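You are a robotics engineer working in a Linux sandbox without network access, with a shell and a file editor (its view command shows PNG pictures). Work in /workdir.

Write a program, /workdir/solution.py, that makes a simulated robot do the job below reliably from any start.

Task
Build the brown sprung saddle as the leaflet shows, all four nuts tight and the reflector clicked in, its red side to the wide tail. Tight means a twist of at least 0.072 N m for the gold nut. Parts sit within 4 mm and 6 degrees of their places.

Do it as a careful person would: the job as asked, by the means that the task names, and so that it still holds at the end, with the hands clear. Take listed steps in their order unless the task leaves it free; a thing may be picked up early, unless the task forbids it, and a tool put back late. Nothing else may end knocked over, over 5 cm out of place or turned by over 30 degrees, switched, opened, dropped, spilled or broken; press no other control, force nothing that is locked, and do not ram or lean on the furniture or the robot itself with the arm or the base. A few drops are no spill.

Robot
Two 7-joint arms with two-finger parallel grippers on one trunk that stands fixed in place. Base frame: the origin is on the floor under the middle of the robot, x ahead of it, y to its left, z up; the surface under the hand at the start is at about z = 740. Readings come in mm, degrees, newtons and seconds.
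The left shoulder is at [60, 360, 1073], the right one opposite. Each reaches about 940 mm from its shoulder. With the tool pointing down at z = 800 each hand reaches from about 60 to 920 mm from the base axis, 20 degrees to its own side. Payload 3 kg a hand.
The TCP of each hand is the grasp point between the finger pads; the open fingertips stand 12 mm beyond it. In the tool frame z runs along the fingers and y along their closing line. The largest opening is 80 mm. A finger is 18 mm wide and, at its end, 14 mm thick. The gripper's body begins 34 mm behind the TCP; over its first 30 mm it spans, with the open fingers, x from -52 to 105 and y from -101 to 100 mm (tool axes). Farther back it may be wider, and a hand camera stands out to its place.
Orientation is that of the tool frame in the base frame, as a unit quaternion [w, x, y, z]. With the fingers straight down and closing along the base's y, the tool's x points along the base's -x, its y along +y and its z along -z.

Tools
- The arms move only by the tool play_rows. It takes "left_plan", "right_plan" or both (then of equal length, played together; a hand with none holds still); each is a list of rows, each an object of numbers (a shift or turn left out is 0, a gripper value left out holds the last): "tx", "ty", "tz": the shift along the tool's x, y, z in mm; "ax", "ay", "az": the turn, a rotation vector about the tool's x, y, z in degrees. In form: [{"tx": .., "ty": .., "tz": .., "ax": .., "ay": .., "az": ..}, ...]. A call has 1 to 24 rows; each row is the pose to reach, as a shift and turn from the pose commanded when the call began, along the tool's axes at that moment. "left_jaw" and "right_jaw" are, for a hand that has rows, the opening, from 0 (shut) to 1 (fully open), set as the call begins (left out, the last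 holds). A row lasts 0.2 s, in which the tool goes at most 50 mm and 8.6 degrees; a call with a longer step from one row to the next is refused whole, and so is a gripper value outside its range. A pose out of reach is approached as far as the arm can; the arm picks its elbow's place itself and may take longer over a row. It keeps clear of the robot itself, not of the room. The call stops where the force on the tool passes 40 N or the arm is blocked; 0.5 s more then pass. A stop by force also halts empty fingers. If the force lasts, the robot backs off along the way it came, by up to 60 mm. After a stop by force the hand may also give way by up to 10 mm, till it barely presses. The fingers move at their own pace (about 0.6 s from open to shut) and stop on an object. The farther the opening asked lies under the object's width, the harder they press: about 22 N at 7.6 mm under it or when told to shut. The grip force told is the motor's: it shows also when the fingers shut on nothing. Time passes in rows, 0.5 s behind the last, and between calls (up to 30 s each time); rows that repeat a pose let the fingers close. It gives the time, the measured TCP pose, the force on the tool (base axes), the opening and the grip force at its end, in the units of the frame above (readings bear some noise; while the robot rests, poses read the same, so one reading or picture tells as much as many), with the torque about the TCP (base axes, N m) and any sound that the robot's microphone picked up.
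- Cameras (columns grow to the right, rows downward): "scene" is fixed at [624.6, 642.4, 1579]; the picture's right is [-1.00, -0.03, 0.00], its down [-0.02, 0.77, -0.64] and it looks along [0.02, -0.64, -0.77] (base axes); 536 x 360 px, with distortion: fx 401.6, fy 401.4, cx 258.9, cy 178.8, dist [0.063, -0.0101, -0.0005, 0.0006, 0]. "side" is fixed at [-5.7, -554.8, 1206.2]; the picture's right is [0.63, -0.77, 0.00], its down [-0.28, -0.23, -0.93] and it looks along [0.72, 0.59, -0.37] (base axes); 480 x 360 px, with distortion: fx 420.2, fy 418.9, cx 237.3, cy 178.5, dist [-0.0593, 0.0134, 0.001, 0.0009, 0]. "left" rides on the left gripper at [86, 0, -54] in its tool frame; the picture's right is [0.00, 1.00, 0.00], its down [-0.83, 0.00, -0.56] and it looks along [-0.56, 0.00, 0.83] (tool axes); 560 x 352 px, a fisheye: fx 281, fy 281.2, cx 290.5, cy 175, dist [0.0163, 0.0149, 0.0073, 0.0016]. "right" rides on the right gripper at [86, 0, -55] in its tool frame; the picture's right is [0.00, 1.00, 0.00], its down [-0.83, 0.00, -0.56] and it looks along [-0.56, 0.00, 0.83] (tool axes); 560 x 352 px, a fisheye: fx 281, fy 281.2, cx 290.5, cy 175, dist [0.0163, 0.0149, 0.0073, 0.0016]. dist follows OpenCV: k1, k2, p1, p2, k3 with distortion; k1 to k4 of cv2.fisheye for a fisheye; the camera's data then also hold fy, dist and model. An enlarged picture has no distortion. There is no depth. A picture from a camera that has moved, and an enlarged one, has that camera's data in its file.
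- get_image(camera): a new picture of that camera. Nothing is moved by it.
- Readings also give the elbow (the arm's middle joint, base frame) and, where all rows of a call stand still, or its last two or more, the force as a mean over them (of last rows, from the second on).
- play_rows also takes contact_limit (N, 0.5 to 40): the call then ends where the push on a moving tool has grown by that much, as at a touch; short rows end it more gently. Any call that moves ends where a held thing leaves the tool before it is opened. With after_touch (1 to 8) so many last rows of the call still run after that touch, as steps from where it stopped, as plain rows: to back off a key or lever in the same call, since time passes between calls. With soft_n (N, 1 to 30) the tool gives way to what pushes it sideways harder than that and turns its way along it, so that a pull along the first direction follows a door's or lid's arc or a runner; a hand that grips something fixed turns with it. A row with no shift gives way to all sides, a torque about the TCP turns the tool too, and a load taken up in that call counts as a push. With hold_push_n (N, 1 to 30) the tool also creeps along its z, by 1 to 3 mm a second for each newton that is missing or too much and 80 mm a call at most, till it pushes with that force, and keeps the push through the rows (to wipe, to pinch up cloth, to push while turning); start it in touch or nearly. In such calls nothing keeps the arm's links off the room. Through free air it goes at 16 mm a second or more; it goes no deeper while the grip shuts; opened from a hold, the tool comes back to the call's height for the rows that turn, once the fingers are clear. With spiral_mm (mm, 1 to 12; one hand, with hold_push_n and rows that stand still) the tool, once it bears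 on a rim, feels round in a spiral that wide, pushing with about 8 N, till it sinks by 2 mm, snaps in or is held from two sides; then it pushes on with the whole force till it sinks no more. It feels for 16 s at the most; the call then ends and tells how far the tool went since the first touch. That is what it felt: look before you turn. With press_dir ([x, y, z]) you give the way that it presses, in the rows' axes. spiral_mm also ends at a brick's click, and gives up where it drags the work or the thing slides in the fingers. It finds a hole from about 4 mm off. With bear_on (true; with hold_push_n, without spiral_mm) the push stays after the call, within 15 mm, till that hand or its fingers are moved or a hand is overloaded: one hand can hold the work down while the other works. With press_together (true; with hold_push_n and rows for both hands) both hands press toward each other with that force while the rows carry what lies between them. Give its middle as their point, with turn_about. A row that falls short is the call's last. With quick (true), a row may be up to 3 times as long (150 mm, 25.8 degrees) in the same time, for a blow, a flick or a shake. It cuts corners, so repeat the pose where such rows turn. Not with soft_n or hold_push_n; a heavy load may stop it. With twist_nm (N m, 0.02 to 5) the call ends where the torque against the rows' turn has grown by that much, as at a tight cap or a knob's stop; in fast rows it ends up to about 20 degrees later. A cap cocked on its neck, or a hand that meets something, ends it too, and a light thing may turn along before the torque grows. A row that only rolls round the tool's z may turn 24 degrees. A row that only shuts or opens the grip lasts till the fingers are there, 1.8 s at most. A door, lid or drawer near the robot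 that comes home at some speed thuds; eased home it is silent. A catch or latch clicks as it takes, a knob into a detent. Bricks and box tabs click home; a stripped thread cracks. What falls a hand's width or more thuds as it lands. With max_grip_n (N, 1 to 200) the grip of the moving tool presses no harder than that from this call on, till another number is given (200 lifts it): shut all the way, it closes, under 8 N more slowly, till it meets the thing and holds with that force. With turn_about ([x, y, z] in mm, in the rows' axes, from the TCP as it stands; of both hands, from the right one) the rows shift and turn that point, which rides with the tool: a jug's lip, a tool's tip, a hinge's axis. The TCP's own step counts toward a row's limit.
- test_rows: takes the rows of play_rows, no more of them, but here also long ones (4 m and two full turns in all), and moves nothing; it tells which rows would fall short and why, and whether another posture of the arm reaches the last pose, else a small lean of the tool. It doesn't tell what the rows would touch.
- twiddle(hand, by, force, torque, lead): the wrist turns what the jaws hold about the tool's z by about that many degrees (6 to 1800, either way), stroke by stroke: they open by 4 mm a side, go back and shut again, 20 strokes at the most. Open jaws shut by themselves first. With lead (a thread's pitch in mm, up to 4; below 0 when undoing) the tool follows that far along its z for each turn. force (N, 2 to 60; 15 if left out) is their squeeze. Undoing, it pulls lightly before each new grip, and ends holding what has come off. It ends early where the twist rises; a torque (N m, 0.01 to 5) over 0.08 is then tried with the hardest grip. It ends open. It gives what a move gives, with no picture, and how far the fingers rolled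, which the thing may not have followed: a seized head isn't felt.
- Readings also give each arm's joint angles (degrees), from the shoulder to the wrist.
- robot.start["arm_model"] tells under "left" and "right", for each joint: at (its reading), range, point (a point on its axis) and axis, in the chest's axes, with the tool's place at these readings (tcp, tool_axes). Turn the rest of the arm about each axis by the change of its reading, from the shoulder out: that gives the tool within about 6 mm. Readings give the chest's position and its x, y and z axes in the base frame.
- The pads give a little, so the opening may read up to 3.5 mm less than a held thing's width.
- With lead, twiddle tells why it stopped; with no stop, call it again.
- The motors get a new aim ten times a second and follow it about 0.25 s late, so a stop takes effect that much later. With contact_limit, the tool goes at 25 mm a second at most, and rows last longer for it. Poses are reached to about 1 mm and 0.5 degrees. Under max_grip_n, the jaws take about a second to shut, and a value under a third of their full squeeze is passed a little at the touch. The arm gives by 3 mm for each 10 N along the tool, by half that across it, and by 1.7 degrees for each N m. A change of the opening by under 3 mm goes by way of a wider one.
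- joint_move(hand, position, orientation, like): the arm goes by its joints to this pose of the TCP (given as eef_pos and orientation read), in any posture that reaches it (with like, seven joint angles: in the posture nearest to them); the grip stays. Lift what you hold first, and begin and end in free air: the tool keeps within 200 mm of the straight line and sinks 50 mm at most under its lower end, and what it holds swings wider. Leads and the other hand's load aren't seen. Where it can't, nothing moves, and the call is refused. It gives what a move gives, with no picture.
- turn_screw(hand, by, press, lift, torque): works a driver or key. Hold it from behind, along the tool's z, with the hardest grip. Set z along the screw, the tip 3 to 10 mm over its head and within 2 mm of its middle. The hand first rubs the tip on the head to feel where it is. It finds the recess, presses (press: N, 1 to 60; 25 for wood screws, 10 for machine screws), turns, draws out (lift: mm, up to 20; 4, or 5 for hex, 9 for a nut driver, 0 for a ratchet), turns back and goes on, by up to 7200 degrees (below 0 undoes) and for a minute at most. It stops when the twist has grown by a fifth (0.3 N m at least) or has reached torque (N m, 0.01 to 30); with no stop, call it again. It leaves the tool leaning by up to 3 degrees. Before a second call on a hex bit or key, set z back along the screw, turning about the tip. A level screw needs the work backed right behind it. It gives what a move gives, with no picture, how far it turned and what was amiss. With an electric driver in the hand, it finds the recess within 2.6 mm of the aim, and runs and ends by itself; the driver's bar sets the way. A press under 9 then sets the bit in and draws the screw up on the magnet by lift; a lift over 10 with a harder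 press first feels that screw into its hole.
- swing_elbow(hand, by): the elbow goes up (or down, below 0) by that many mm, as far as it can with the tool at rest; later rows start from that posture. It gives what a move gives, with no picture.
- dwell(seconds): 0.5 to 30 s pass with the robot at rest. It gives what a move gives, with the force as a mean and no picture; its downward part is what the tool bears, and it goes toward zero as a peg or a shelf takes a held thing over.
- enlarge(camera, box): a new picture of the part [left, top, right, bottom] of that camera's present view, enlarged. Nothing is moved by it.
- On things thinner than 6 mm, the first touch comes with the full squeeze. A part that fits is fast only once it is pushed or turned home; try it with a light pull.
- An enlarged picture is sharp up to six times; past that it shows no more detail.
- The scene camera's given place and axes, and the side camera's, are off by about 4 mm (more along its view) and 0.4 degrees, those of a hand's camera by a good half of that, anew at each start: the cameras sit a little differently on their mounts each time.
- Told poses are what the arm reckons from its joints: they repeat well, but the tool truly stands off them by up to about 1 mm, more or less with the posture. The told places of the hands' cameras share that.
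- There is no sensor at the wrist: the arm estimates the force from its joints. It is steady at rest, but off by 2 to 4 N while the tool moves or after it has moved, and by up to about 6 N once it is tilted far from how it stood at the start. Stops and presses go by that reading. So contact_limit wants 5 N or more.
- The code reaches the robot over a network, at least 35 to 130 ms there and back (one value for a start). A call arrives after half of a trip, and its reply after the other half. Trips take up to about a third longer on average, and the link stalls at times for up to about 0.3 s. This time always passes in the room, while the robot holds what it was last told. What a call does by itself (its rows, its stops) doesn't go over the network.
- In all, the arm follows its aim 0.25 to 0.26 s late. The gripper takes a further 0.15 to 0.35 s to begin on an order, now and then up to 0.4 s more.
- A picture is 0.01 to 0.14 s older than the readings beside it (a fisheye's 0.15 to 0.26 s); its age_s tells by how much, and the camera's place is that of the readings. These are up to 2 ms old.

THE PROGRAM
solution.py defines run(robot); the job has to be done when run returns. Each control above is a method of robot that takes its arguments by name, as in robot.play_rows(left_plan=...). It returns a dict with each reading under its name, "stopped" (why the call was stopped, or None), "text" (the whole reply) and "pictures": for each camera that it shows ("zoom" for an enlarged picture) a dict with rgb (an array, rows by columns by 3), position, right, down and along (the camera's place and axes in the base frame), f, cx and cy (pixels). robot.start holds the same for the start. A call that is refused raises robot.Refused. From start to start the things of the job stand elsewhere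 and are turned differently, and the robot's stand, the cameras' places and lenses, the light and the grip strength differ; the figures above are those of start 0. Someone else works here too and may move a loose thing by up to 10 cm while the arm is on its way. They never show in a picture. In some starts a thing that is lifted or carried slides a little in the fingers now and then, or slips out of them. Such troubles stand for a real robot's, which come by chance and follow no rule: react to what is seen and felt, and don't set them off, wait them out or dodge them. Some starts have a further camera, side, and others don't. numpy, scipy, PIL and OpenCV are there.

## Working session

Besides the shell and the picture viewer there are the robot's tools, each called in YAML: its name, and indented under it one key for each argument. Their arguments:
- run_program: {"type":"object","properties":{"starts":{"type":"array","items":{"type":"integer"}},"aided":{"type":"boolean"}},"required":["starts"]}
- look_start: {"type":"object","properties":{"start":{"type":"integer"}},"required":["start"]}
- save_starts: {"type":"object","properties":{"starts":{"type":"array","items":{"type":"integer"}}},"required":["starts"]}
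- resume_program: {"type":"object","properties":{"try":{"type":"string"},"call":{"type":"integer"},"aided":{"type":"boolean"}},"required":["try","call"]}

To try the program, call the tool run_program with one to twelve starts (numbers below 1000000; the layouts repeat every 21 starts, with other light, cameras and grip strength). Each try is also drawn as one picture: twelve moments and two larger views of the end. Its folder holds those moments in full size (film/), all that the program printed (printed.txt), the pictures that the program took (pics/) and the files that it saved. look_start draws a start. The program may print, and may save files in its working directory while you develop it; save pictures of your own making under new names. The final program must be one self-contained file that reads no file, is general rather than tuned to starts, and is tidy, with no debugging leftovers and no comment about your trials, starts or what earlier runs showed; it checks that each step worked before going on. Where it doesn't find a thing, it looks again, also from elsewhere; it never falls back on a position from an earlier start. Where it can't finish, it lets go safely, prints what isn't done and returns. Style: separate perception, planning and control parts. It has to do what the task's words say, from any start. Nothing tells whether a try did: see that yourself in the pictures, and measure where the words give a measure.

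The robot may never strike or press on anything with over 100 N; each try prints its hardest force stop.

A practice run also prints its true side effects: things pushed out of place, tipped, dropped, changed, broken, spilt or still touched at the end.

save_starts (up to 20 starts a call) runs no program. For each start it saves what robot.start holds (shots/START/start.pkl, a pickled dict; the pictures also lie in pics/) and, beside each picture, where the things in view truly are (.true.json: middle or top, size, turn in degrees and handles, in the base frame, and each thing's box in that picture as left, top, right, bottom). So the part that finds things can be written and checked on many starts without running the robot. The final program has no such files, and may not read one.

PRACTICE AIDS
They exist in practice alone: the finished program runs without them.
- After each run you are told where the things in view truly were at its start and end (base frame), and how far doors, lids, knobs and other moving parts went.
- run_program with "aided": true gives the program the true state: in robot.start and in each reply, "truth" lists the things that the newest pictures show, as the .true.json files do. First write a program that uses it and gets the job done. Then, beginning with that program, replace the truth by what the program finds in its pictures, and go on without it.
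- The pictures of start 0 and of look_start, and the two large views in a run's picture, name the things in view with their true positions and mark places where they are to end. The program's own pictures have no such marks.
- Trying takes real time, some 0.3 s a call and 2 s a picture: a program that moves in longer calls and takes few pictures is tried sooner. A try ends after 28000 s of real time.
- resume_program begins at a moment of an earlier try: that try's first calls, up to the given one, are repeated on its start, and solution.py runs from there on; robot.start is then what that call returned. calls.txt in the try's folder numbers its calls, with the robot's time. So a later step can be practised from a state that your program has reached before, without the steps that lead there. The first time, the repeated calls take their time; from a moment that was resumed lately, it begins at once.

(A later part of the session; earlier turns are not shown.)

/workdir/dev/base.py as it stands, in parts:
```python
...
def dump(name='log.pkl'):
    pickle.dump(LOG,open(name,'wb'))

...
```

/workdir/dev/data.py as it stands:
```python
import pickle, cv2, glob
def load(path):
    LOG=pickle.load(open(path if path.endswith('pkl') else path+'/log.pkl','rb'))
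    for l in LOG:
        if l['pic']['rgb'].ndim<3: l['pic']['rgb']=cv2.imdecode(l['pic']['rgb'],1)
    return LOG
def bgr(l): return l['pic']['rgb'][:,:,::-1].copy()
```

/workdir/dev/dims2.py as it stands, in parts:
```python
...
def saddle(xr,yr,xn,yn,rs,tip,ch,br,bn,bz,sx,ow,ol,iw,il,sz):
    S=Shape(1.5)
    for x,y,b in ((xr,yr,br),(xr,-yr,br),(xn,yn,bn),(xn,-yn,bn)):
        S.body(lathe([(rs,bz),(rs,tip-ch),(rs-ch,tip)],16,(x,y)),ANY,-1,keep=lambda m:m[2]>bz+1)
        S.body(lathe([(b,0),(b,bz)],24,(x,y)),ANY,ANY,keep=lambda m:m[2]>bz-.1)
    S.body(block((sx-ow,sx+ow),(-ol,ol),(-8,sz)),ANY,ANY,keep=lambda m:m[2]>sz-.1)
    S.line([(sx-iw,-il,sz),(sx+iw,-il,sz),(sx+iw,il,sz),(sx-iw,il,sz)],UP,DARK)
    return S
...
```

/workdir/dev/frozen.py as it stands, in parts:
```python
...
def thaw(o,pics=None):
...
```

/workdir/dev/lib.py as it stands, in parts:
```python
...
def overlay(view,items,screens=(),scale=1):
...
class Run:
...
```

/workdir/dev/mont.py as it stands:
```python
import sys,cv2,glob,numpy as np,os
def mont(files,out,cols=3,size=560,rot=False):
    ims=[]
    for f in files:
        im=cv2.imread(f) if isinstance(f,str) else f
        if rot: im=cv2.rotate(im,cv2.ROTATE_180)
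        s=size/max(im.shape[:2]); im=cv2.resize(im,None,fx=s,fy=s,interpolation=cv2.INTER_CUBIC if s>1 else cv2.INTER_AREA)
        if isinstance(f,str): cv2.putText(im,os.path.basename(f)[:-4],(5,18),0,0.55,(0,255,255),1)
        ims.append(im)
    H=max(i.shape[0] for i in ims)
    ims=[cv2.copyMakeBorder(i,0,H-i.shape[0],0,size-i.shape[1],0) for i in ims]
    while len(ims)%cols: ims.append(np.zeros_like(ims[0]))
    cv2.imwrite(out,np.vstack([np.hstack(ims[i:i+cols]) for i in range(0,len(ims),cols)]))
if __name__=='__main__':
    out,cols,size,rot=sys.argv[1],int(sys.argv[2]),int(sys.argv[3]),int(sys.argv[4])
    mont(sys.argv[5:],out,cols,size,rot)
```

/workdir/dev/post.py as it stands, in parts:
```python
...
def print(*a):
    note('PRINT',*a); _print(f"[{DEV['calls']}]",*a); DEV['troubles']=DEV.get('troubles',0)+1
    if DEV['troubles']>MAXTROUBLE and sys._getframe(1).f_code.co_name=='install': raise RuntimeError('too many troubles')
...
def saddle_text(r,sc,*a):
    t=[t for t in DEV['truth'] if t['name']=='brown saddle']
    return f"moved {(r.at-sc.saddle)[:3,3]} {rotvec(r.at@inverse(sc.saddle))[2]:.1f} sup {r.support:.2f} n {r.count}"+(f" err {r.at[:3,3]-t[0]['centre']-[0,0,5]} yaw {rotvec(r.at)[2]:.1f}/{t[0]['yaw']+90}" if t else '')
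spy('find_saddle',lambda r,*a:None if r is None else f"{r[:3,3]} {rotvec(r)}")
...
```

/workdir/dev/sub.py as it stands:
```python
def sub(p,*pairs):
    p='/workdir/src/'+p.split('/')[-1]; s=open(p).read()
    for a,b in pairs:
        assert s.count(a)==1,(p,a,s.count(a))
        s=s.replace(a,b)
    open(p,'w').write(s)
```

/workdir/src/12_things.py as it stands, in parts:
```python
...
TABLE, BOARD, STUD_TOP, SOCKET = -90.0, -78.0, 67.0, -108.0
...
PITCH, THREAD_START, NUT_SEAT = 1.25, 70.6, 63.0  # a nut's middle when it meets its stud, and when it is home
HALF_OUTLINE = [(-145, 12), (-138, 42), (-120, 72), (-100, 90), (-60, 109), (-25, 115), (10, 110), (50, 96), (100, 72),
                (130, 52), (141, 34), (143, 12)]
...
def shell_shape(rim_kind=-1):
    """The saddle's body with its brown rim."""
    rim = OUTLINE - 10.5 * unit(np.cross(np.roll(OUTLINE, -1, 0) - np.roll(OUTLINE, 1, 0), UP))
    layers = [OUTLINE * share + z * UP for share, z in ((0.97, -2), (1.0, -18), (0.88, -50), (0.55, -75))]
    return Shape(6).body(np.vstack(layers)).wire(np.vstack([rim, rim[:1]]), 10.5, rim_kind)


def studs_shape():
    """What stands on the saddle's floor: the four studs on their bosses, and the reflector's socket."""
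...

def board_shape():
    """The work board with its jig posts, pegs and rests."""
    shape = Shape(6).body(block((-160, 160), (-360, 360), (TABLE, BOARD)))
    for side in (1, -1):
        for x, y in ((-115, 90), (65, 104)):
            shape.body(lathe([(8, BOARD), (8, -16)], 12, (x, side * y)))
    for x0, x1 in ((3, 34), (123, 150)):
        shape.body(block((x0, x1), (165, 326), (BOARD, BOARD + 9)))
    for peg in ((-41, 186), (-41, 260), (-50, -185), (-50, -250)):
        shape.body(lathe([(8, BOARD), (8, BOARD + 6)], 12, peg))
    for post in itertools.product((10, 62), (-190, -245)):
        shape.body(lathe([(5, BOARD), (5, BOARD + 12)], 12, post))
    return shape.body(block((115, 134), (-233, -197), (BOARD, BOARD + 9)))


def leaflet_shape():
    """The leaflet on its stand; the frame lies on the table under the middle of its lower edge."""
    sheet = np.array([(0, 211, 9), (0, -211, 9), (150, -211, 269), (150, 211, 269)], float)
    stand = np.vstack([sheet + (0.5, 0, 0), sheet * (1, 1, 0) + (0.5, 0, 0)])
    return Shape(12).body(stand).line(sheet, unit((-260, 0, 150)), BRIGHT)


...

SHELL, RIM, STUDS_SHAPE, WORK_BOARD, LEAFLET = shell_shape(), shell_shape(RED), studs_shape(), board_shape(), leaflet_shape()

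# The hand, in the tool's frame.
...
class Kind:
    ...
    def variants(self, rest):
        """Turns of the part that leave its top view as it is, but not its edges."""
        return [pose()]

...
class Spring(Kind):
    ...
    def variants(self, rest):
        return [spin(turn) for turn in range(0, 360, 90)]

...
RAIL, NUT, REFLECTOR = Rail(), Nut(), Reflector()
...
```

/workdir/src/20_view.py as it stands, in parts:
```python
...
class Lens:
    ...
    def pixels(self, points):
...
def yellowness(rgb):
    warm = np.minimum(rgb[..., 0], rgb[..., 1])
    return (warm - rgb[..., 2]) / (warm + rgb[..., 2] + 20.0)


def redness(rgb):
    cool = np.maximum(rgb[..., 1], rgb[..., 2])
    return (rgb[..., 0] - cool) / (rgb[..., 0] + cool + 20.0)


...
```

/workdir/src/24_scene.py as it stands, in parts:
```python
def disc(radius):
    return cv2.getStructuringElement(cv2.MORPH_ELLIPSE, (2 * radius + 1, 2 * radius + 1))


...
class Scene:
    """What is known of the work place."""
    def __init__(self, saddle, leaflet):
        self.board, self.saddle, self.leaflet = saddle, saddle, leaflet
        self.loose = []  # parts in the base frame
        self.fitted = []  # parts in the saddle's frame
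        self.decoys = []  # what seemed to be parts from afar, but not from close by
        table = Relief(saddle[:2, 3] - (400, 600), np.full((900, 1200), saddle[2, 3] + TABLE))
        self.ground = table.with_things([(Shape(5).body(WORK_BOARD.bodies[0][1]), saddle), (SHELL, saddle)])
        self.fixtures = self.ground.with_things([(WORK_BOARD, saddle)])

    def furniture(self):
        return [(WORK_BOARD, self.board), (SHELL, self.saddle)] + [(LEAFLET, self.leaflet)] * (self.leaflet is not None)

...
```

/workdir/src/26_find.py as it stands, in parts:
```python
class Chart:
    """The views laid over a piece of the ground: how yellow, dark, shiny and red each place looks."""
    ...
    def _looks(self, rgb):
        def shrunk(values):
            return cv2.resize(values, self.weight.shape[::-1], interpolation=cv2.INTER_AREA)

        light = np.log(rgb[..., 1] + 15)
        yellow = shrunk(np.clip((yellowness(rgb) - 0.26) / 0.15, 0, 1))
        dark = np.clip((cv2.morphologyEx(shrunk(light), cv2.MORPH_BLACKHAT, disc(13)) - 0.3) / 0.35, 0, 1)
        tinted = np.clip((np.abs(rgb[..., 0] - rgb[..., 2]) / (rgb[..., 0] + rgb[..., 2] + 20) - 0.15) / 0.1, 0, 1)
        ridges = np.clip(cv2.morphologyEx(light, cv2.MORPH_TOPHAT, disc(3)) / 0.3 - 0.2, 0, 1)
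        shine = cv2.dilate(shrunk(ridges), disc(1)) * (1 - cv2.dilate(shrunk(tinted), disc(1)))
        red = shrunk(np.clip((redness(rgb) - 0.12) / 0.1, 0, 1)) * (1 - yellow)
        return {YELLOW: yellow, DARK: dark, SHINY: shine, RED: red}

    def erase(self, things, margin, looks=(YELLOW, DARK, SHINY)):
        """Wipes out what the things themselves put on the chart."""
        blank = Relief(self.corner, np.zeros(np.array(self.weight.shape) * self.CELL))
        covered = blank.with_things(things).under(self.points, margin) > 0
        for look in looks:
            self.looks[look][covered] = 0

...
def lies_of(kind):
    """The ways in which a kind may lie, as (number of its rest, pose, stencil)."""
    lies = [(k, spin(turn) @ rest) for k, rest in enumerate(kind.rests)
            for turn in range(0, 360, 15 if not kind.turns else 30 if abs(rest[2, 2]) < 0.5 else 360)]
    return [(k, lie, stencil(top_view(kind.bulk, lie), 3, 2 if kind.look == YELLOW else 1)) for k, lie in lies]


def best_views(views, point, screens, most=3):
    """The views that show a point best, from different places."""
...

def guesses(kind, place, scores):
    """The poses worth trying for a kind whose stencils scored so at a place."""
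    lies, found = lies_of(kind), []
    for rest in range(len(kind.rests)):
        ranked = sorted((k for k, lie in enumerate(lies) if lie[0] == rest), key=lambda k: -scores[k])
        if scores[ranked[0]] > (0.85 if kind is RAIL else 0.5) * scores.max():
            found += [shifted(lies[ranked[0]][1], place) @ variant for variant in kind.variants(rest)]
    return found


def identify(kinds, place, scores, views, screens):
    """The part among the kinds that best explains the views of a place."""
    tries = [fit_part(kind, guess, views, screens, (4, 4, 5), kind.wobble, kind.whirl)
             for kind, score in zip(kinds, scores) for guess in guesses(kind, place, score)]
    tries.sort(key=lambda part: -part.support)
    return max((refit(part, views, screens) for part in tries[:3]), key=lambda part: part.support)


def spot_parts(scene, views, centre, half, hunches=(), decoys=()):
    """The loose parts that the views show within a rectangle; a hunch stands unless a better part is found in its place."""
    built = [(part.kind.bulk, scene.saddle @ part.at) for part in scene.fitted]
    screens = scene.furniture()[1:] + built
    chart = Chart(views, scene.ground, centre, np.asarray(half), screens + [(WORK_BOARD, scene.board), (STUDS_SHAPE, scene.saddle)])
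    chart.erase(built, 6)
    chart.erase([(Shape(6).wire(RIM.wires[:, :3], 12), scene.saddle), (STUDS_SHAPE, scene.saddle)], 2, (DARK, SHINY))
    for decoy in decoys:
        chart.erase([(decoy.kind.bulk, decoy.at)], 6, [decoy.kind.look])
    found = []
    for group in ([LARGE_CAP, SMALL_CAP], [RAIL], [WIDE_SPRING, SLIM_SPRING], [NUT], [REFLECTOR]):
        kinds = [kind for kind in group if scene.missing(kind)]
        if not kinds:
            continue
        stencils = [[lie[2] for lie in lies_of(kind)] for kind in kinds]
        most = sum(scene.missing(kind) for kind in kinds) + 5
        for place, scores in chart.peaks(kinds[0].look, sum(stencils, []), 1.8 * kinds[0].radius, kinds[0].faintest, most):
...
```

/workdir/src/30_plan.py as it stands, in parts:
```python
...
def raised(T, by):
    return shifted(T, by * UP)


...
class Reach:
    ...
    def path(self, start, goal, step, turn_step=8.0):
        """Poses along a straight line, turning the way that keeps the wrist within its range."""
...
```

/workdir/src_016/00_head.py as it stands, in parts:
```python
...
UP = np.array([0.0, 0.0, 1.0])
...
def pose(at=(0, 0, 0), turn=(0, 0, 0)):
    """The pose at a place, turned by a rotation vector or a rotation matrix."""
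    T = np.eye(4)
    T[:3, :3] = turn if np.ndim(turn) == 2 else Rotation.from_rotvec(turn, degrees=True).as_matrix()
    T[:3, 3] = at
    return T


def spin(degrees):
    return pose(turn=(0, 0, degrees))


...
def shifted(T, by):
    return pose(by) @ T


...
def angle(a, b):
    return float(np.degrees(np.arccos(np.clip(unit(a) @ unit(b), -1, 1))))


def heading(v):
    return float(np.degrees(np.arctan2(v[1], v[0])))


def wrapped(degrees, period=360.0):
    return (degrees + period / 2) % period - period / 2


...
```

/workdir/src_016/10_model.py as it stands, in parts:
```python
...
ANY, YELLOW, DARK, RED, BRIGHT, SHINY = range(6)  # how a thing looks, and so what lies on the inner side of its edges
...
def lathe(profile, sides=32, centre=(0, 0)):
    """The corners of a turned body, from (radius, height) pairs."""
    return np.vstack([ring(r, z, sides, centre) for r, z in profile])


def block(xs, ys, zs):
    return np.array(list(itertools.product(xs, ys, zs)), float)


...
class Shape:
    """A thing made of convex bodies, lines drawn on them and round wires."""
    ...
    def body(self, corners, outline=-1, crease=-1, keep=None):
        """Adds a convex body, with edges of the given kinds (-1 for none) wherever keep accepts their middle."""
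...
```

```bash
cd /workdir; sed -i 's/n {r.count}/n {len(r.weights)}/' dev/post.py
cat > dev/reflsets.py <<'E'
"""collects recorded spot_parts calls that show the reflector (or false ones) into dev/reflsets.pkl"""
import sys; sys.path.insert(0,'dev')
from lib import *
SETS={'015_start5':(5,64,65,75,89,95),'015_start3':(5,71),'016_start0':(5,134,209),'016_start3':(5,48,94,254),'016_start5':(5,48,199),'016_start7':(5,192,200),
 '017_start10':(5,36,132,143,146,237),'017_start8':(5,169,170,185,212,229),'020_start2':(5,26,94,131,196,230,238),'020_start8':(5,14)}
out=[]
for run,ks in SETS.items():
    R=Run(run)
    for k in ks:
        m=R.log[k]
        if m['f']!='spot_parts': print('skip',run,k); continue
        TT=[(abs(j-k),t) for j,n in enumerate(R.log) for t in n['truth'] or [] if t['name']=='tail reflector']
        t=min(TT,key=lambda x:x[0])[1]
        a=list(m['args'][:4])
        out.append((f'{run}#{k}',m['by'],a,{v['pic']:R.pics[v['pic']] for v in a[1]},t))
    del R
pickle.dump(out,open('dev/reflsets.pkl','wb'))
E
python3 dev/reflsets.py
cat > dev/refltest.py <<'E'
import sys,time; sys.path.insert(0,'dev')
import lib
if len(sys.argv)>1 and sys.argv[1].endswith('.py'): exec(open(sys.argv[1]).read(),vars(lib))
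from lib import *
for name,by,a,pics,t in pickle.load(open('dev/reflsets.pkl','rb')):
    sc,V,c,half=thaw(a,pics)
    if name.startswith('020_start2'):
        s=raised(sc.saddle,6.5); sc=Scene(s,sc.leaflet)
    sc.missing=lambda kind:1*(kind is REFLECTOR)
    t0=time.process_time(); F=spot_parts(sc,V,c,half)
    print(name,by,'true at',(t['centre']-c).round(),'tilt',t['tilt'],'|',' '.join(f"[{'T' if d<20 else 'f'} {p.support:.2f}"+(f" d{d:.0f} tilt{angle(p.at[:3,2],UP):.0f}]" if d<20 else ']') for p in F for d in [np.linalg.norm(p.at[:3,3]-t['centre'])]),f'{time.process_time()-t0:.1f}s',flush=True)
E
OMP_NUM_THREADS=1 python3 dev/refltest.py
```

```text
015_start5#5 _chart true at [-150. -180.  -58.] tilt 0 | [f 0.28] [f 0.32] [T 0.36 d13 tilt2] 12.1s
015_start5#64 _chart true at [-150. -180.  -58.] tilt 0 | [T 0.62 d1 tilt1] [f 0.27] [f 0.37] 15.2s
015_start5#65 _chart true at [-150. -180.  -58.] tilt 0 | [f 0.31] [f 0.28] [T 0.41 d1 tilt6] 11.5s
015_start5#75 _chart true at [-150. -180.  -58.] tilt 0 | [f 0.32] [f 0.29] [T 0.41 d1 tilt5] 12.6s
015_start5#89 _chart true at [-150. -180.  -58.] tilt 0 | [f 0.27] [T 0.45 d1 tilt2] [f 0.40] 10.7s
015_start5#95 _chart true at [-150. -180.  -58.] tilt 0 | [f 0.35] [f 0.32] [f 0.25] 11.6s
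015_start3#5 _chart true at [  46. -328.  -58.] tilt 0 | [T 0.76 d2 tilt1] [f 0.27] [f 0.30] 10.6s
015_start3#71 inspect true at [ 83. -25.  -8.] tilt 0 |  4.2s
016_start0#5 _chart true at [  97. -170.  -59.] tilt 0 | [f 0.27] [f 0.36] 8.9s
016_start0#134 inspect true at [56. 22.  2.] tilt 0 | [T 0.52 d1 tilt2] 1.1s
016_start0#209 inspect true at [-4.  3.  0.] tilt 0 | [T 0.63 d1 tilt1] 2.7s
016_start3#5 _chart true at [  46. -328.  -58.] tilt 0 | [T 0.32 d17 tilt77] 7.1s
016_start3#48 inspect true at [ 106. -637.   14.] tilt 0 |  2.4s
016_start3#94 _chart true at [  46. -328.  -58.] tilt 0 | [f 0.37] 12.2s
016_start3#254 inspect true at [-10.   9.   1.] tilt 0 | [T 0.72 d1 tilt1] 2.5s
016_start5#5 _chart true at [-150. -180.  -58.] tilt 0 | [f 0.30] [f 0.27] [T 0.33 d14 tilt2] 9.4s
016_start5#48 inspect true at [  -1. -515.   14.] tilt 0 |  1.7s
016_start5#199 inspect true at [-3. 13. -4.] tilt 0 | [f 0.25] 6.1s
016_start7#5 _chart true at [ -15. -308.  -58.] tilt 0 | [f 0.43] 8.1s
016_start7#192 _chart true at [ -15. -308.  -58.] tilt 0 | [T 0.65 d2 tilt2] [f 0.33] [f 0.26] 13.0s
016_start7#200 _chart true at [ -15. -308.  -58.] tilt 0 | [T 0.64 d2 tilt0] 11.0s
017_start10#5 _chart true at [ -15. -340.  -58.] tilt 0 | [f 0.31] [f 0.28] 10.2s
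017_start10#36 _chart true at [ -15. -340.  -58.] tilt 0 | [f 0.29] [f 0.26] [f 0.27] 10.0s
017_start10#132 _chart true at [ -15. -340.  -58.] tilt 0 | [f 0.32] [f 0.31] 12.4s
017_start10#143 _chart true at [ -15. -340.  -58.] tilt 0 | [f 0.28] [f 0.28] 11.8s
017_start10#146 inspect true at [-181. -453.   28.] tilt 0 | [f 0.26] 0.6s
017_start10#237 inspect true at [-180. -453.   27.] tilt 0 | [f 0.33] 0.9s
017_start8#5 _chart true at [ 134. -215.  -58.] tilt 0 | [T 0.51 d13 tilt103] [f 0.32] 9.7s
017_start8#169 _chart true at [ 134. -215.  -58.] tilt 0 | [f 0.34] [f 0.27] 16.1s
017_start8#170 _chart true at [ 134. -215.  -58.] tilt 0 | [T 0.44 d3 tilt2] [f 0.36] [f 0.35] 11.7s
017_start8#185 inspect true at [ -23. -142.   26.] tilt 0 | [T 0.41 d7 tilt9] 6.2s
017_start8#212 inspect true at [ -24. -143.   26.] tilt 0 |  1.4s
017_start8#229 _chart true at [ 134. -215.  -58.] tilt 0 | [f 0.27] [T 0.42 d2 tilt2] [f 0.32] [f 0.33] 11.7s
020_start2#5 _chart true at [178.  81. -64.] tilt 0 | [T 0.31 d17 tilt82] [f 0.29] [f 0.34] 9.7s
020_start2#26 inspect true at [ 428. -302.    5.] tilt 0 | [f 0.28] 3.2s
020_start2#94 inspect true at [ 358. -196.   -1.] tilt 0 | [f 0.26] 1.5s
020_start2#131 inspect true at [ 422. -212.    4.] tilt 0 |  3.5s
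020_start2#196 inspect true at [ 434. -116.   -7.] tilt 0 |  1.2s
020_start2#230 inspect true at [-16.  -2.   4.] tilt 0 | [T 0.68 d1 tilt1] [f 0.37] 2.3s
020_start2#238 inspect true at [-39.  21.  22.] tilt 0 |  1.7s
020_start8#5 _chart true at [ 134. -215.  -58.] tilt 0 | [T 0.51 d13 tilt103] [f 0.25] [f 0.32] 10.2s
020_start8#14 inspect true at [ -18. -132.   24.] tilt 0 | [T 0.34 d14 tilt97] 1.9s
```

```bash
cd /workdir; cat > /tmp/d1.py <<'E'
import sys,time; sys.path.insert(0,'dev')
import lib
from lib import *
_id=lib.identify
def identify(kinds,place,scores,views,screens):
    p=_id(kinds,place,scores,views,screens)
    print('   peak',(place-t['centre']).round(),'score %.2f'%max(s.max() for s in scores),'->',p.kind.name,(p.at[:3,3]-t['centre']).round(),'%.2f'%p.support,'tilt %.0f'%angle(p.at[:3,2],UP)); return p
lib.identify=identify
ims=[]
for name,by,a,pics,t in pickle.load(open('dev/reflsets.pkl','rb')):
    if name not in sys.argv[1:]: continue
    sc,V,c,half=thaw(a,pics); print(name,t)
    sc.missing=lambda kind:1*(kind is REFLECTOR)
    F=spot_parts(sc,V,c,half)
    at=pose(t['centre'])@spin(t['yaw']+90)
    for v in best_views(V,at[:3,3],sc.furniture()[1:]):
        im=overlay(v,[(p.kind.shape,p.at) for p in F]); u,w=v.pixels(at[:3,3])[0].astype(int); r=int(70*v.f[0]/np.linalg.norm(v.eye-at[:3,3]))
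        ims.append(im[max(0,w-r):w+r,max(0,u-r):u+r])
mont(ims,'/tmp/a.png',5,330)
E
OMP_NUM_THREADS=1 python3 /tmp/d1.py 016_start5#199 017_start10#36 016_start0#5 016_start7#5 017_start8#5 016_start3#5 020_start2#5; top -bn1 | head -12
```

```text
016_start0#5 {'name': 'tail reflector', 'centre': [808.0, -170.0, 772.0], 'size': [56.0, 11.0, 40.0], 'yaw': -119.0, 'tilt': 0, 'foot_top_z': [752.0, 792.0]}
   peak [ 18. 431. -14.] score 0.65 -> reflector [ 16. 436. -18.] 0.24 tilt 84
   peak [150. 609. -31.] score 0.57 -> reflector [156. 610. -24.] 0.23 tilt 91
   peak [-90.  57. -19.] score 0.57 -> reflector [-85.  62.   1.] 0.10 tilt 9
   peak [ 18. 391. -14.] score 0.56 -> reflector [ 23. 400. -22.] 0.27 tilt 99
   peak [ 68. 605. -31.] score 0.55 -> reflector [ 68. 604. -10.] 0.36 tilt 14
   peak [-202.   63.  -19.] score 0.54 -> reflector [-200.   68.   -0.] 0.17 tilt 12
016_start3#5 {'name': 'tail reflector', 'centre': [757.0, -377.0, 772.0], 'size': [56.0, 11.0, 40.0], 'yaw': 131.0, 'tilt': 0, 'foot_top_z': [752.0, 792.0]}
   peak [-283.  685.  -32.] score 0.67 -> reflector [-281.  681.  -12.] 0.15 tilt 9
   peak [ 69. 555. -14.] score 0.62 -> reflector [ 65. 560.  14.] 0.11 tilt 12
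   peak [ 11. -11. -21.] score 0.60 -> reflector [  8. -10. -11.] 0.32 tilt 77
   peak [-147.  217.  -20.] score 0.60 -> reflector [-138.  223.   -8.] 0.20 tilt 92
   peak [-61. 573. -14.] score 0.54 -> reflector [-63. 575.   3.] 0.10 tilt 8
   peak [163. 783. -32.] score 0.54 -> reflector [160. 778.  -7.] 0.24 tilt 24
016_start5#199 {'name': 'tail reflector', 'centre': [410.0, -130.0, 772.0], 'size': [56.0, 11.0, 40.0], 'yaw': 14.0, 'tilt': 0, 'foot_top_z': [752.0, 792.0]}
   peak [  5.  -1. -21.] score 0.63 -> reflector [ 2. -6. -2.] 0.24 tilt 0
   peak [-69. -27. -32.] score 0.57 -> reflector [-75. -27. -18.] 0.09 tilt 94
   peak [-75.  37. -32.] score 0.43 -> reflector [-87.  39. -27.] 0.16 tilt 89
   peak [ 29.  71. -21.] score 0.31 -> reflector [34. 72.  2.] 0.25 tilt 3
   peak [-33.  15. -26.] score 0.26 -> reflector [-28.  16.  -1.] 0.22 tilt 1
016_start7#5 {'name': 'tail reflector', 'centre': [746.0, -407.0, 772.0], 'size': [56.0, 11.0, 40.0], 'yaw': -166.0, 'tilt': 0, 'foot_top_z': [752.0, 792.0]}
   peak [130. 535. -16.] score 0.68 -> reflector [132. 532.  -9.] 0.25 tilt 94
   peak [-224.  -59.  -32.] score 0.60 -> reflector [-225.  -63.   -4.] 0.10 tilt 16
   peak [130. 575. -16.] score 0.58 -> reflector [130. 572.  -3.] 0.22 tilt 96
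   peak [-90. 201. -20.] score 0.54 -> reflector [-90. 206.  -1.] 0.16 tilt 9
   peak [178. 743. -32.] score 0.54 -> reflector [178. 743.  -8.] 0.43 tilt 21
   peak [  0. 553. -16.] score 0.52 -> reflector [  3. 550.  -3.] 0.06 tilt 3
017_start10#36 {'name': 'tail reflector', 'centre': [696.0, -340.0, 772.0], 'size': [56.0, 11.0, 40.0], 'yaw': -141.0, 'tilt': 0, 'foot_top_z': [752.0, 792.0]}
   peak [146. 315. -20.] score 0.73 -> reflector [144. 316.   1.] 0.06 tilt 12
   peak [140. 787. -32.] score 0.68 -> reflector [140. 787. -14.] 0.29 tilt 18
   peak [260. 779. -32.] score 0.62 -> reflector [266. 779. -17.] 0.23 tilt 11
   peak [130. 605. -15.] score 0.58 -> reflector [126. 605. -11.] 0.26 tilt 109
   peak [  2. 587. -15.] score 0.56 -> reflector [  1. 587.   9.] 0.15 tilt 5
   peak [130. 565. -15.] score 0.54 -> reflector [127. 571. -17.] 0.27 tilt 91
017_start8#5 {'name': 'tail reflector', 'centre': [793.0, -315.0, 772.0], 'size': [56.0, 11.0, 40.0], 'yaw': -94.0, 'tilt': 0, 'foot_top_z': [752.0, 792.0]}
   peak [  3.   0. -20.] score 0.74 -> reflector [  2.   1. -13.] 0.51 tilt 103
   peak [139.  40. -32.] score 0.66 -> reflector [136.  41.  -1.] 0.15 tilt 22
   peak [-19. 444. -14.] score 0.66 -> reflector [-20. 441. -18.] 0.32 tilt 90
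   peak [-237.  106.  -21.] score 0.65 -> reflector [-240.  114.   -2.] 0.16 tilt 18
   peak [-127.  100.  -20.] score 0.59 -> reflector [-128.   97.  -10.] 0.13 tilt 90
   peak [-371. -158.  -32.] score 0.58 -> reflector [-365. -157.  -28.] 0.05 tilt 12
020_start2#5 {'name': 'tail reflector', 'centre': [888.0, 31.0, 760.0], 'size': [56.0, 11.0, 40.0], 'yaw': 93.0, 'tilt': 0, 'foot_top_z': [740.0, 780.0]}
   peak [101. 370. -26.] score 0.73 -> reflector [ 99. 372.  -1.] 0.34 tilt 22
   peak [-413.  278.  -26.] score 0.65 -> reflector [-414.  267.  -13.] 0.06 tilt 7
   peak [-59. 148.  -9.] score 0.64 -> reflector [-64. 143.  -7.] 0.28 tilt 89
   peak [ 15.  -2. -26.] score 0.64 -> reflector [ 16.  -6. -20.] 0.21 tilt 101
   peak [-283. -188.  -15.] score 0.61 -> reflector [-284. -183.    9.] 0.14 tilt 17
   peak [ 63. 362. -26.] score 0.60 -> reflector [ 75. 365.  -1.] 0.19 tilt 12
top - 17:20:24 up  8:40,  0 users,  load average: 0.96, 0.77, 0.39
Tasks: 79 total, 1 running, 78 sleep, 0 d-sleep, 0 stopped, 0 zombie
%Cpu(s):  0.0 us,  2.5 sy,  0.0 ni, 97.5 id,  0.0 wa,  0.0 hi,  0.0 si,  0.0 st 
MiB Mem :   3984.7 total,   3446.0 free,    337.3 used,    427.6 buff/cache     
MiB Swap:      0.0 total,      0.0 free,      0.0 used.   3647.4 avail Mem 

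  PID USER      PR  NI    VIRT    RES    SHR S  %CPU  %MEM     TIME+ COMMAND
    1 root      10 -10   66228  13676   9960 S   0.0   0.3   1:25.04 process_a+
    2 root      20   0       0      0      0 S   0.0   0.0   0:00.01 kthreadd
    3 root      20   0       0      0      0 S   0.0   0.0   0:00.00 pool_work+
    4 root       0 -20       0      0      0 I   0.0   0.0   0:00.00 kworker/R+
    5 root       0 -20       0      0      0 I   0.0   0.0   0:00.00 kworker/R+
```

View /tmp/a.png

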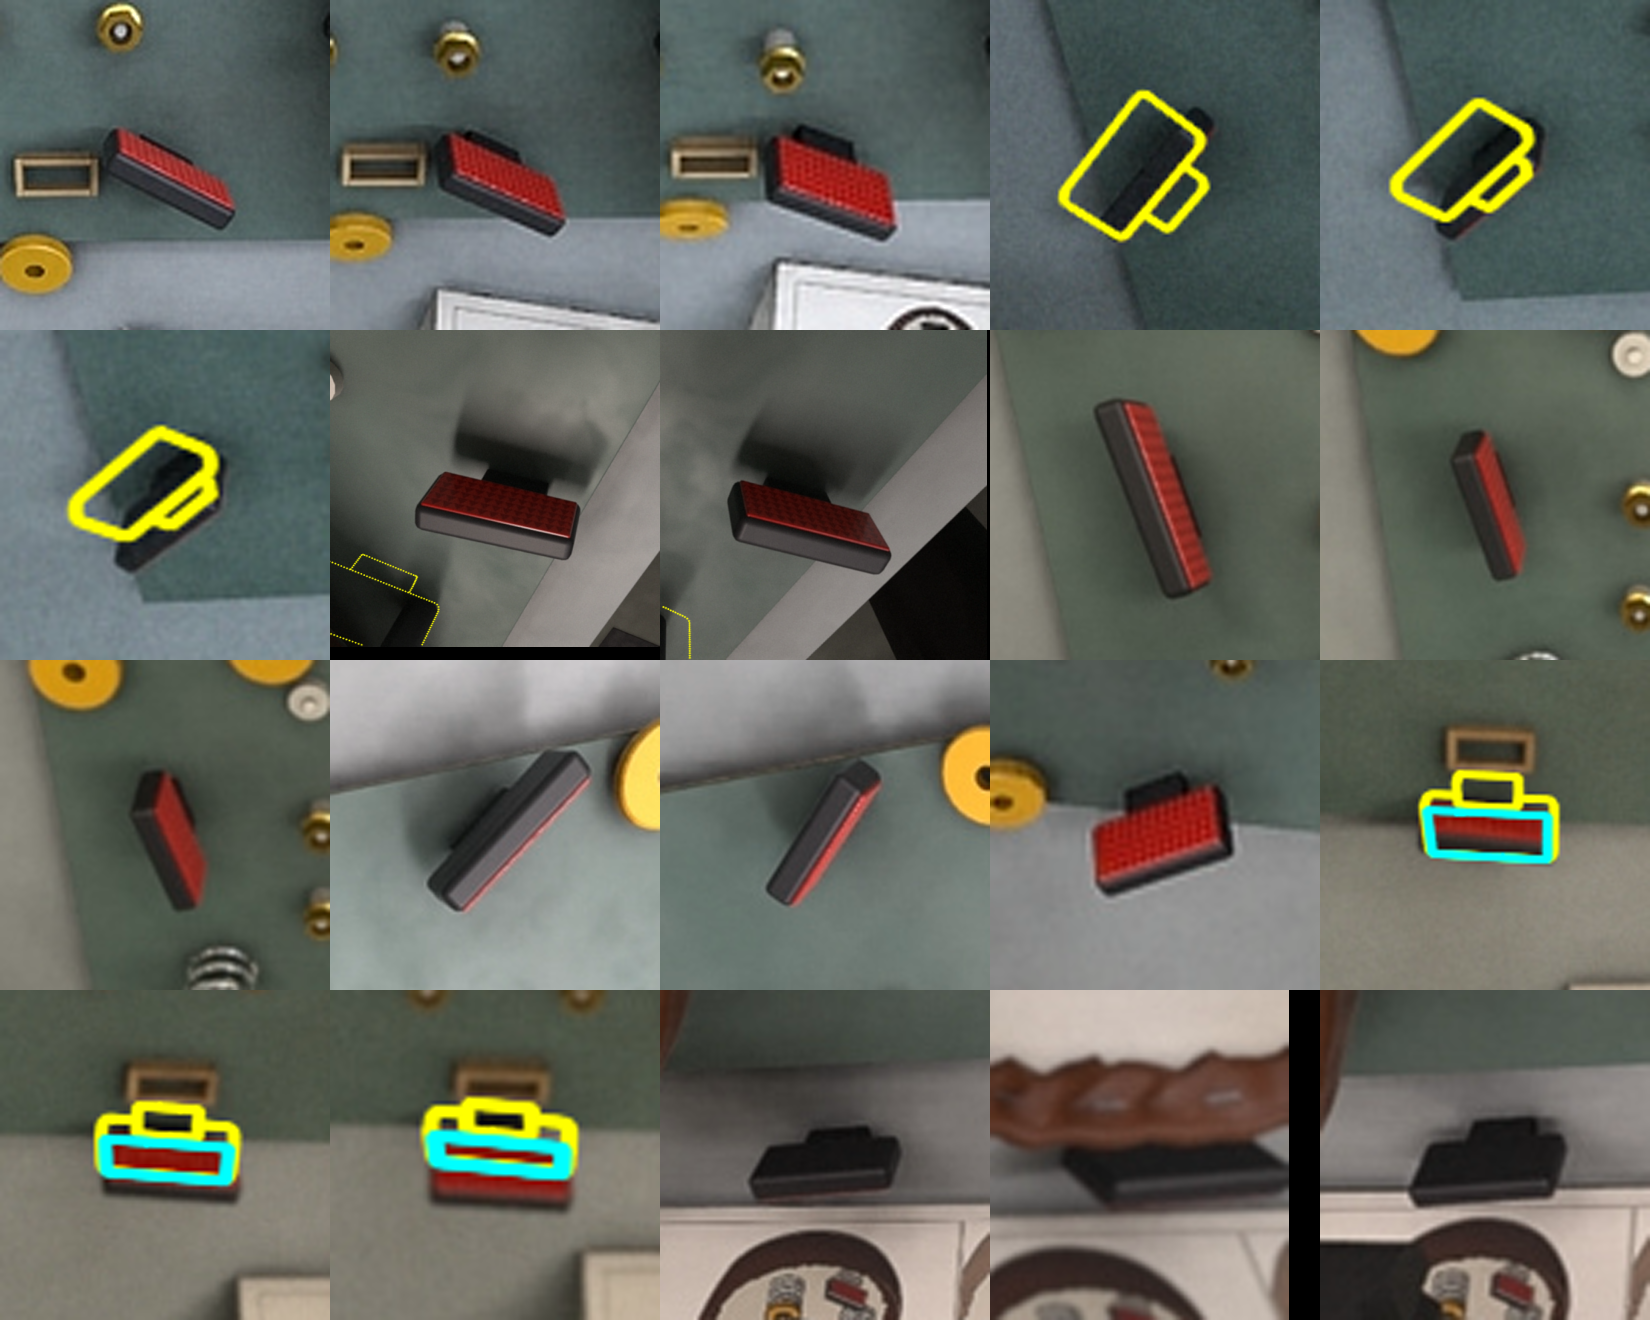

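```bash
cd /workdir; sed -i "s/for v in a\[1\]},t))/for v in a[1]},t,m['out']))/" dev/reflsets.py; python3 dev/reflsets.py
cat > dev/refltest.py <<'E'
import sys,time; sys.path.insert(0,'dev')
import lib
if len(sys.argv)>1 and sys.argv[1].endswith('.py'): exec(open(sys.argv[1]).read(),vars(lib))
from lib import *
part=int(os.environ.get('PART',0)); parts=int(os.environ.get('PARTS',1))
for name,by,a,pics,t,out in pickle.load(open('dev/reflsets.pkl','rb'))[part::parts]:
    sc,V,c,half=thaw(a,pics); out=thaw(out)
    if name.startswith('020_start2'):
        s=raised(sc.saddle,6.5); sc=Scene(s,sc.leaflet)
    sc.missing=lambda kind:1*(kind is REFLECTOR)
    dec=[p for p in out if p.kind is RAIL and p.support>.5]
    t0=time.process_time(); F=spot_parts(sc,V,c,half,decoys=dec)
    inside=(np.abs(t['centre']-c)[:2]<np.array(half)-20).all()
    print(name,by,'IN ' if inside else 'out','|',' '.join(f"[{'T' if d<20 else 'f'} {p.support:.2f}"+(f" d{d:.0f} tilt{angle(p.at[:3,2],UP):.0f} yaw{wrapped(heading(p.at[:3,0])-t['yaw']-90):.0f}]" if d<20 else ']') for p in F for d in [np.linalg.norm(p.at[:3,3]-t['centre'])]),f'{time.process_time()-t0:.1f}s',flush=True)
E
cat > dev/par.sh <<'E'
#!/bin/bash
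# runs a test in two halves
(PART=0 PARTS=2 OMP_NUM_THREADS=1 python3 "$@" > /tmp/par0.txt 2>&1 &
PART=1 PARTS=2 OMP_NUM_THREADS=1 python3 "$@" > /tmp/par1.txt 2>&1; wait); sort -V /tmp/par0.txt /tmp/par1.txt
E
chmod +x dev/par.sh
python3 - <<'E'
import sys; sys.path.insert(0,'dev')
from sub import sub
sub('26_find.py',
('''        dark = np.clip((cv2.morphologyEx(shrunk(light), cv2.MORPH_BLACKHAT, disc(13)) - 0.3) / 0.35, 0, 1)
''','''        dark = np.clip((cv2.morphologyEx(shrunk(light), cv2.MORPH_BLACKHAT, disc(13)) - 0.3) / 0.35, 0, 1)
        dark = np.maximum(dark * np.clip((0.2 - shrunk(yellowness(rgb))) / 0.08, 0, 1),
                          shrunk(np.clip((redness(rgb) - 0.35) / 0.1, 0, 1)))  # the reflector's red face goes with its body
'''),
('''def guesses(kind, place, scores):
    """The poses worth trying for a kind whose stencils scored so at a place."""
    lies, found = lies_of(kind), []
''','''def guesses(kind, place, scores, eye):
    """The poses worth trying for a kind whose stencils scored so at a place that was charted from this eye."""
    lies, found, sight = lies_of(kind), [], (eye - place) / (eye - place)[2] - UP
'''),
('''            found += [shifted(lies[ranked[0]][1], place) @ variant for variant in kind.variants(rest)]
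''','''            lie = lies[ranked[0]][1]
            found += [shifted(lie, place + sight * (lie[2, 3] - Chart.HEIGHT)) @ variant for variant in kind.variants(rest)]
'''),
('for guess in guesses(kind, place, score)]','for guess in guesses(kind, place, score, views[0].eye)]'),
('''    for decoy in decoys:
''','''    chart.erase([(JIG_POSTS, scene.board)], 5, [DARK])
    for decoy in decoys:
'''))
sub('12_things.py',
('''def board_shape():
    """The work board with its jig posts, pegs and rests."""
    shape = Shape(6).body(block((-160, 160), (-360, 360), (TABLE, BOARD)))
    for side in (1, -1):
        for x, y in ((-115, 90), (65, 104)):
            shape.body(lathe([(8, BOARD), (8, -16)], 12, (x, side * y)))
''','''def posts_shape():
    """The dark posts of the jig that holds the saddle."""
    shape = Shape(6)
    for (x, y), side in itertools.product(((-115, 90), (65, 104)), (1, -1)):
        shape.body(lathe([(8, BOARD), (8, -16)], 12, (x, side * y)))
    return shape


def board_shape():
    """The work board with its jig posts, pegs and rests."""
    shape = posts_shape().body(BOARD_SLAB)
'''),
('''SHELL, RIM, STUDS_SHAPE, WORK_BOARD, LEAFLET = shell_shape(), shell_shape(RED), studs_shape(), board_shape(), leaflet_shape()
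''','''SHELL, RIM, STUDS_SHAPE = shell_shape(), shell_shape(RED), studs_shape()
JIG_POSTS, WORK_BOARD, LEAFLET = posts_shape(), board_shape(), leaflet_shape()
'''),
('''HALF_OUTLINE = [''','''BOARD_SLAB = block((-160, 160), (-360, 360), (TABLE, BOARD))
HALF_OUTLINE = ['''))
sub('24_scene.py',('Shape(5).body(WORK_BOARD.bodies[0][1])','Shape(5).body(BOARD_SLAB)'))
E
dev/par.sh dev/refltest.py
```

```text
015_start3#5 _chart IN  | [f 0.29] [T 0.76 d2 tilt1 yaw0] [f 0.45] 10.7s
015_start3#71 inspect out |  3.1s
015_start5#5 _chart IN  | [T 0.35 d13 tilt2 yaw180] [f 0.37] 9.5s
015_start5#64 _chart IN  | [T 0.62 d1 tilt1 yaw0] [f 0.28] [f 0.28] 12.2s
015_start5#65 _chart IN  | [f 0.28] [T 0.42 d1 tilt4 yaw1] 12.0s
015_start5#75 _chart IN  | [f 0.28] [T 0.40 d2 tilt7 yaw1] [f 0.41] 12.5s
015_start5#89 _chart IN  | [f 0.27] [T 0.34 d11 tilt12 yaw-178] [f 0.27] 13.5s
015_start5#95 _chart IN  | [f 0.29] [f 0.31] [f 0.27] 13.2s
016_start0#5 _chart IN  | [f 0.41] [f 0.27] [T 0.62 d3 tilt1 yaw-1] 11.0s
016_start0#134 inspect out | [T 0.54 d4 tilt3 yaw1] 2.8s
016_start0#209 inspect IN  | [T 0.63 d1 tilt1 yaw0] 3.9s
016_start3#5 _chart IN  | [f 0.28] [T 0.78 d2 tilt2 yaw0] [f 0.45] 10.8s
016_start3#48 inspect out |  4.3s
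016_start3#94 _chart IN  | [f 0.35] [f 0.29] 8.8s
016_start3#254 inspect IN  | [T 0.72 d1 tilt1 yaw-0] 3.5s
016_start5#5 _chart IN  | [T 0.33 d14 tilt2 yaw179] [f 0.30] 9.9s
016_start5#48 inspect out | [f 0.30] 2.5s
016_start5#199 inspect IN  | [T 0.58 d1 tilt1 yaw1] [f 0.26] [f 0.26] 7.1s
016_start7#5 _chart IN  | [f 0.29] [T 0.60 d2 tilt2 yaw-1] 8.2s
016_start7#192 _chart IN  | [T 0.65 d2 tilt2 yaw0] [f 0.35] 13.0s
016_start7#200 _chart IN  | [T 0.64 d2 tilt0 yaw0] [f 0.26] 12.4s
017_start8#5 _chart IN  | [T 0.51 d13 tilt102 yaw158] 10.9s
017_start8#169 _chart IN  | [f 0.27] 9.7s
017_start8#170 _chart IN  | [T 0.44 d3 tilt2 yaw-1] 9.0s
017_start8#185 inspect out | [T 0.44 d6 tilt8 yaw-1] 7.2s
017_start8#212 inspect out |  1.5s
017_start8#229 _chart IN  | [T 0.43 d3 tilt2 yaw-0] [f 0.25] 9.5s
017_start10#5 _chart IN  | [T 0.66 d1 tilt0 yaw-0] [f 0.44] 11.2s
017_start10#36 _chart IN  | [f 0.36] 8.2s
017_start10#132 _chart IN  | [f 0.28] [T 0.56 d2 tilt3 yaw0] [f 0.29] 9.9s
017_start10#143 _chart IN  | [T 0.65 d1 tilt0 yaw-0] [f 0.45] 12.4s
017_start10#146 inspect out |  0.6s
017_start10#237 inspect out |  0.8s
020_start2#5 _chart IN  | [f 0.32] 9.1s
020_start2#26 inspect out | [f 0.28] 3.2s
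020_start2#94 inspect out |  1.9s
020_start2#131 inspect out |  1.2s
020_start2#196 inspect out |  0.3s
020_start2#230 inspect IN  | [T 0.68 d1 tilt1 yaw-0] [f 0.35] 2.2s
020_start2#238 inspect IN  |  2.0s
020_start8#5 _chart IN  | [f 0.48] 9.7s
020_start8#14 inspect out | [T 0.31 d17 tilt98 yaw84] 1.9s
```

```bash
cd /workdir; sed -i 's/for name,by,a,pics,t in/for name,by,a,pics,t,out in/; s/    F=spot_parts(sc,V,c,half)/    if name.startswith("020_start2"): sc=Scene(raised(sc.saddle,6.5),sc.leaflet); sc.missing=lambda kind:1*(kind is REFLECTOR)\n    F=spot_parts(sc,V,c,half,decoys=[p for p in thaw(out) if p.kind is RAIL])/' /tmp/d1.py; OMP_NUM_THREADS=1 python3 /tmp/d1.py 015_start5#95 015_start5#5 016_start3#94 017_start8#169 017_start10#36 020_start2#5 020_start8#5
```

```text
015_start5#5 {'name': 'tail reflector', 'centre': [410.0, -130.0, 772.0], 'size': [56.0, 11.0, 40.0], 'yaw': 15.0, 'tilt': 0, 'foot_top_z': [752.0, 792.0]}
   peak [397. 617. -32.] score 0.61 -> reflector [398. 617.  -7.] 0.17 tilt 7
   peak [157.  65. -20.] score 0.59 -> reflector [164.  79. -11.] 0.17 tilt 84
   peak [  5. -13. -21.] score 0.57 -> reflector [  3. -12.   1.] 0.35 tilt 2
   peak [ 51.  69. -21.] score 0.54 -> reflector [55. 69.  3.] 0.18 tilt 90
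   peak [-91. 541. -32.] score 0.54 -> reflector [-87. 547. -11.] 0.19 tilt 3
   peak [315. 613. -32.] score 0.49 -> reflector [312. 612.  -3.] 0.37 tilt 19
015_start5#95 {'name': 'tail reflector', 'centre': [410.0, -130.0, 772.0], 'size': [56.0, 11.0, 40.0], 'yaw': 14.0, 'tilt': 0, 'foot_top_z': [752.0, 792.0]}
   peak [405. 619. -32.] score 0.70 -> reflector [404. 620. -23.] 0.29 tilt 88
   peak [157.  65. -20.] score 0.61 -> reflector [152.  68. -13.] 0.15 tilt 82
   peak [  1. -13. -21.] score 0.60 -> reflector [  5. -14. -23.] 0.31 tilt 78
   peak [ 51.  69. -21.] score 0.54 -> reflector [50. 69. -4.] 0.14 tilt 93
   peak [313. 615. -32.] score 0.48 -> reflector [321. 620. -17.] 0.27 tilt 20
   peak [ 81.  45. -21.] score 0.48 -> reflector [ 82.  50. -14.] 0.19 tilt 84
016_start3#94 {'name': 'tail reflector', 'centre': [757.0, -377.0, 772.0], 'size': [56.0, 11.0, 40.0], 'yaw': 131.0, 'tilt': 0, 'foot_top_z': [752.0, 792.0]}
   peak [ 85. 301. -19.] score 0.75 -> reflector [ 85. 299.  -7.] 0.15 tilt 15
   peak [199. 763. -32.] score 0.69 -> reflector [202. 766. -17.] 0.23 tilt 19
   peak [ 85. 769. -32.] score 0.62 -> reflector [ 78. 768.  -7.] 0.35 tilt 10
   peak [123. 763. -32.] score 0.52 -> reflector [123. 768. -21.] 0.29 tilt 12
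   peak [-315.   21.  -32.] score 0.51 -> reflector [-316.   20.   -7.] 0.17 tilt 13
   peak [ 83. 339. -19.] score 0.50 -> reflector [ 84. 338.  -8.] 0.12 tilt 10
017_start10#36 {'name': 'tail reflector', 'centre': [696.0, -340.0, 772.0], 'size': [56.0, 11.0, 40.0], 'yaw': -141.0, 'tilt': 0, 'foot_top_z': [752.0, 792.0]}
   peak [146. 315. -20.] score 0.73 -> reflector [147. 317. -15.] 0.10 tilt 14
   peak [262. 779. -32.] score 0.67 -> reflector [265. 779. -16.] 0.24 tilt 9
   peak [178. 781. -32.] score 0.61 -> reflector [176. 776. -12.] 0.24 tilt 2
   peak [140. 785. -32.] score 0.54 -> reflector [141. 786. -17.] 0.36 tilt 9
   peak [-250.   17.  -32.] score 0.54 -> reflector [-253.   18.  -16.] 0.15 tilt 20
   peak [-264.  795.  -32.] score 0.52 -> reflector [-269.  794.  -14.] 0.02 tilt 4
017_start8#169 {'name': 'tail reflector', 'centre': [793.0, -315.0, 772.0], 'size': [56.0, 11.0, 40.0], 'yaw': -94.0, 'tilt': 0, 'foot_top_z': [752.0, 792.0]}
   peak [117. 654. -32.] score 0.67 -> reflector [121. 652. -17.] 0.27 tilt 9
   peak [-413.  668.  -32.] score 0.63 -> reflector [-412.  664.   -4.] 0.08 tilt 6
   peak [-403.  520.  -32.] score 0.60 -> reflector [-403.  525.  -18.] 0.13 tilt 10
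   peak [ 31. 654. -32.] score 0.59 -> reflector [ 28. 643. -10.] 0.23 tilt 19
   peak [ -3. 212. -19.] score 0.55 -> reflector [ -2. 205.  -1.] 0.23 tilt 12
   peak [-385.  -80.  -32.] score 0.55 -> reflector [-375.  -79.  -11.] 0.18 tilt 21
020_start2#5 {'name': 'tail reflector', 'centre': [888.0, 31.0, 760.0], 'size': [56.0, 11.0, 40.0], 'yaw': 93.0, 'tilt': 0, 'foot_top_z': [740.0, 780.0]}
   peak [ 45. 104. -20.] score 0.69 -> reflector [ 46. 106.  -2.] 0.14 tilt 32
   peak [ 77. 360. -20.] score 0.68 -> reflector [ 73. 362. -12.] 0.32 tilt 73
   peak [ 11.   0. -20.] score 0.66 -> reflector [ 16.  -6. -20.] 0.22 tilt 101
   peak [-415.  274.  -20.] score 0.60 -> reflector [-415.  260.   -1.] 0.05 tilt 4
   peak [-283. -190.   -8.] score 0.60 -> reflector [-284. -183.    9.] 0.14 tilt 17
   peak [-171. -194.   -8.] score 0.57 -> reflector [-174. -183.    1.] 0.11 tilt 92
020_start8#5 {'name': 'tail reflector', 'centre': [793.0, -315.0, 772.0], 'size': [56.0, 11.0, 40.0], 'yaw': -94.0, 'tilt': 0, 'foot_top_z': [752.0, 792.0]}
   peak [  5.   0. -20.] score 0.73 -> reflector [ 15.   1. -17.] 0.48 tilt 93
   peak [145.  40. -32.] score 0.66 -> reflector [145.  51. -29.] 0.23 tilt 91
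   peak [-233.  104.  -21.] score 0.65 -> reflector [-227.  110.  -15.] 0.12 tilt 88
   peak [-127.  100.  -20.] score 0.62 -> reflector [-130.  109.  -13.] 0.13 tilt 91
   peak [115. 656. -32.] score 0.60 -> reflector [111. 653.  -9.] 0.20 tilt 11
   peak [-373. -156.  -32.] score 0.58 -> reflector [-367. -156.  -19.] 0.09 tilt 11
```

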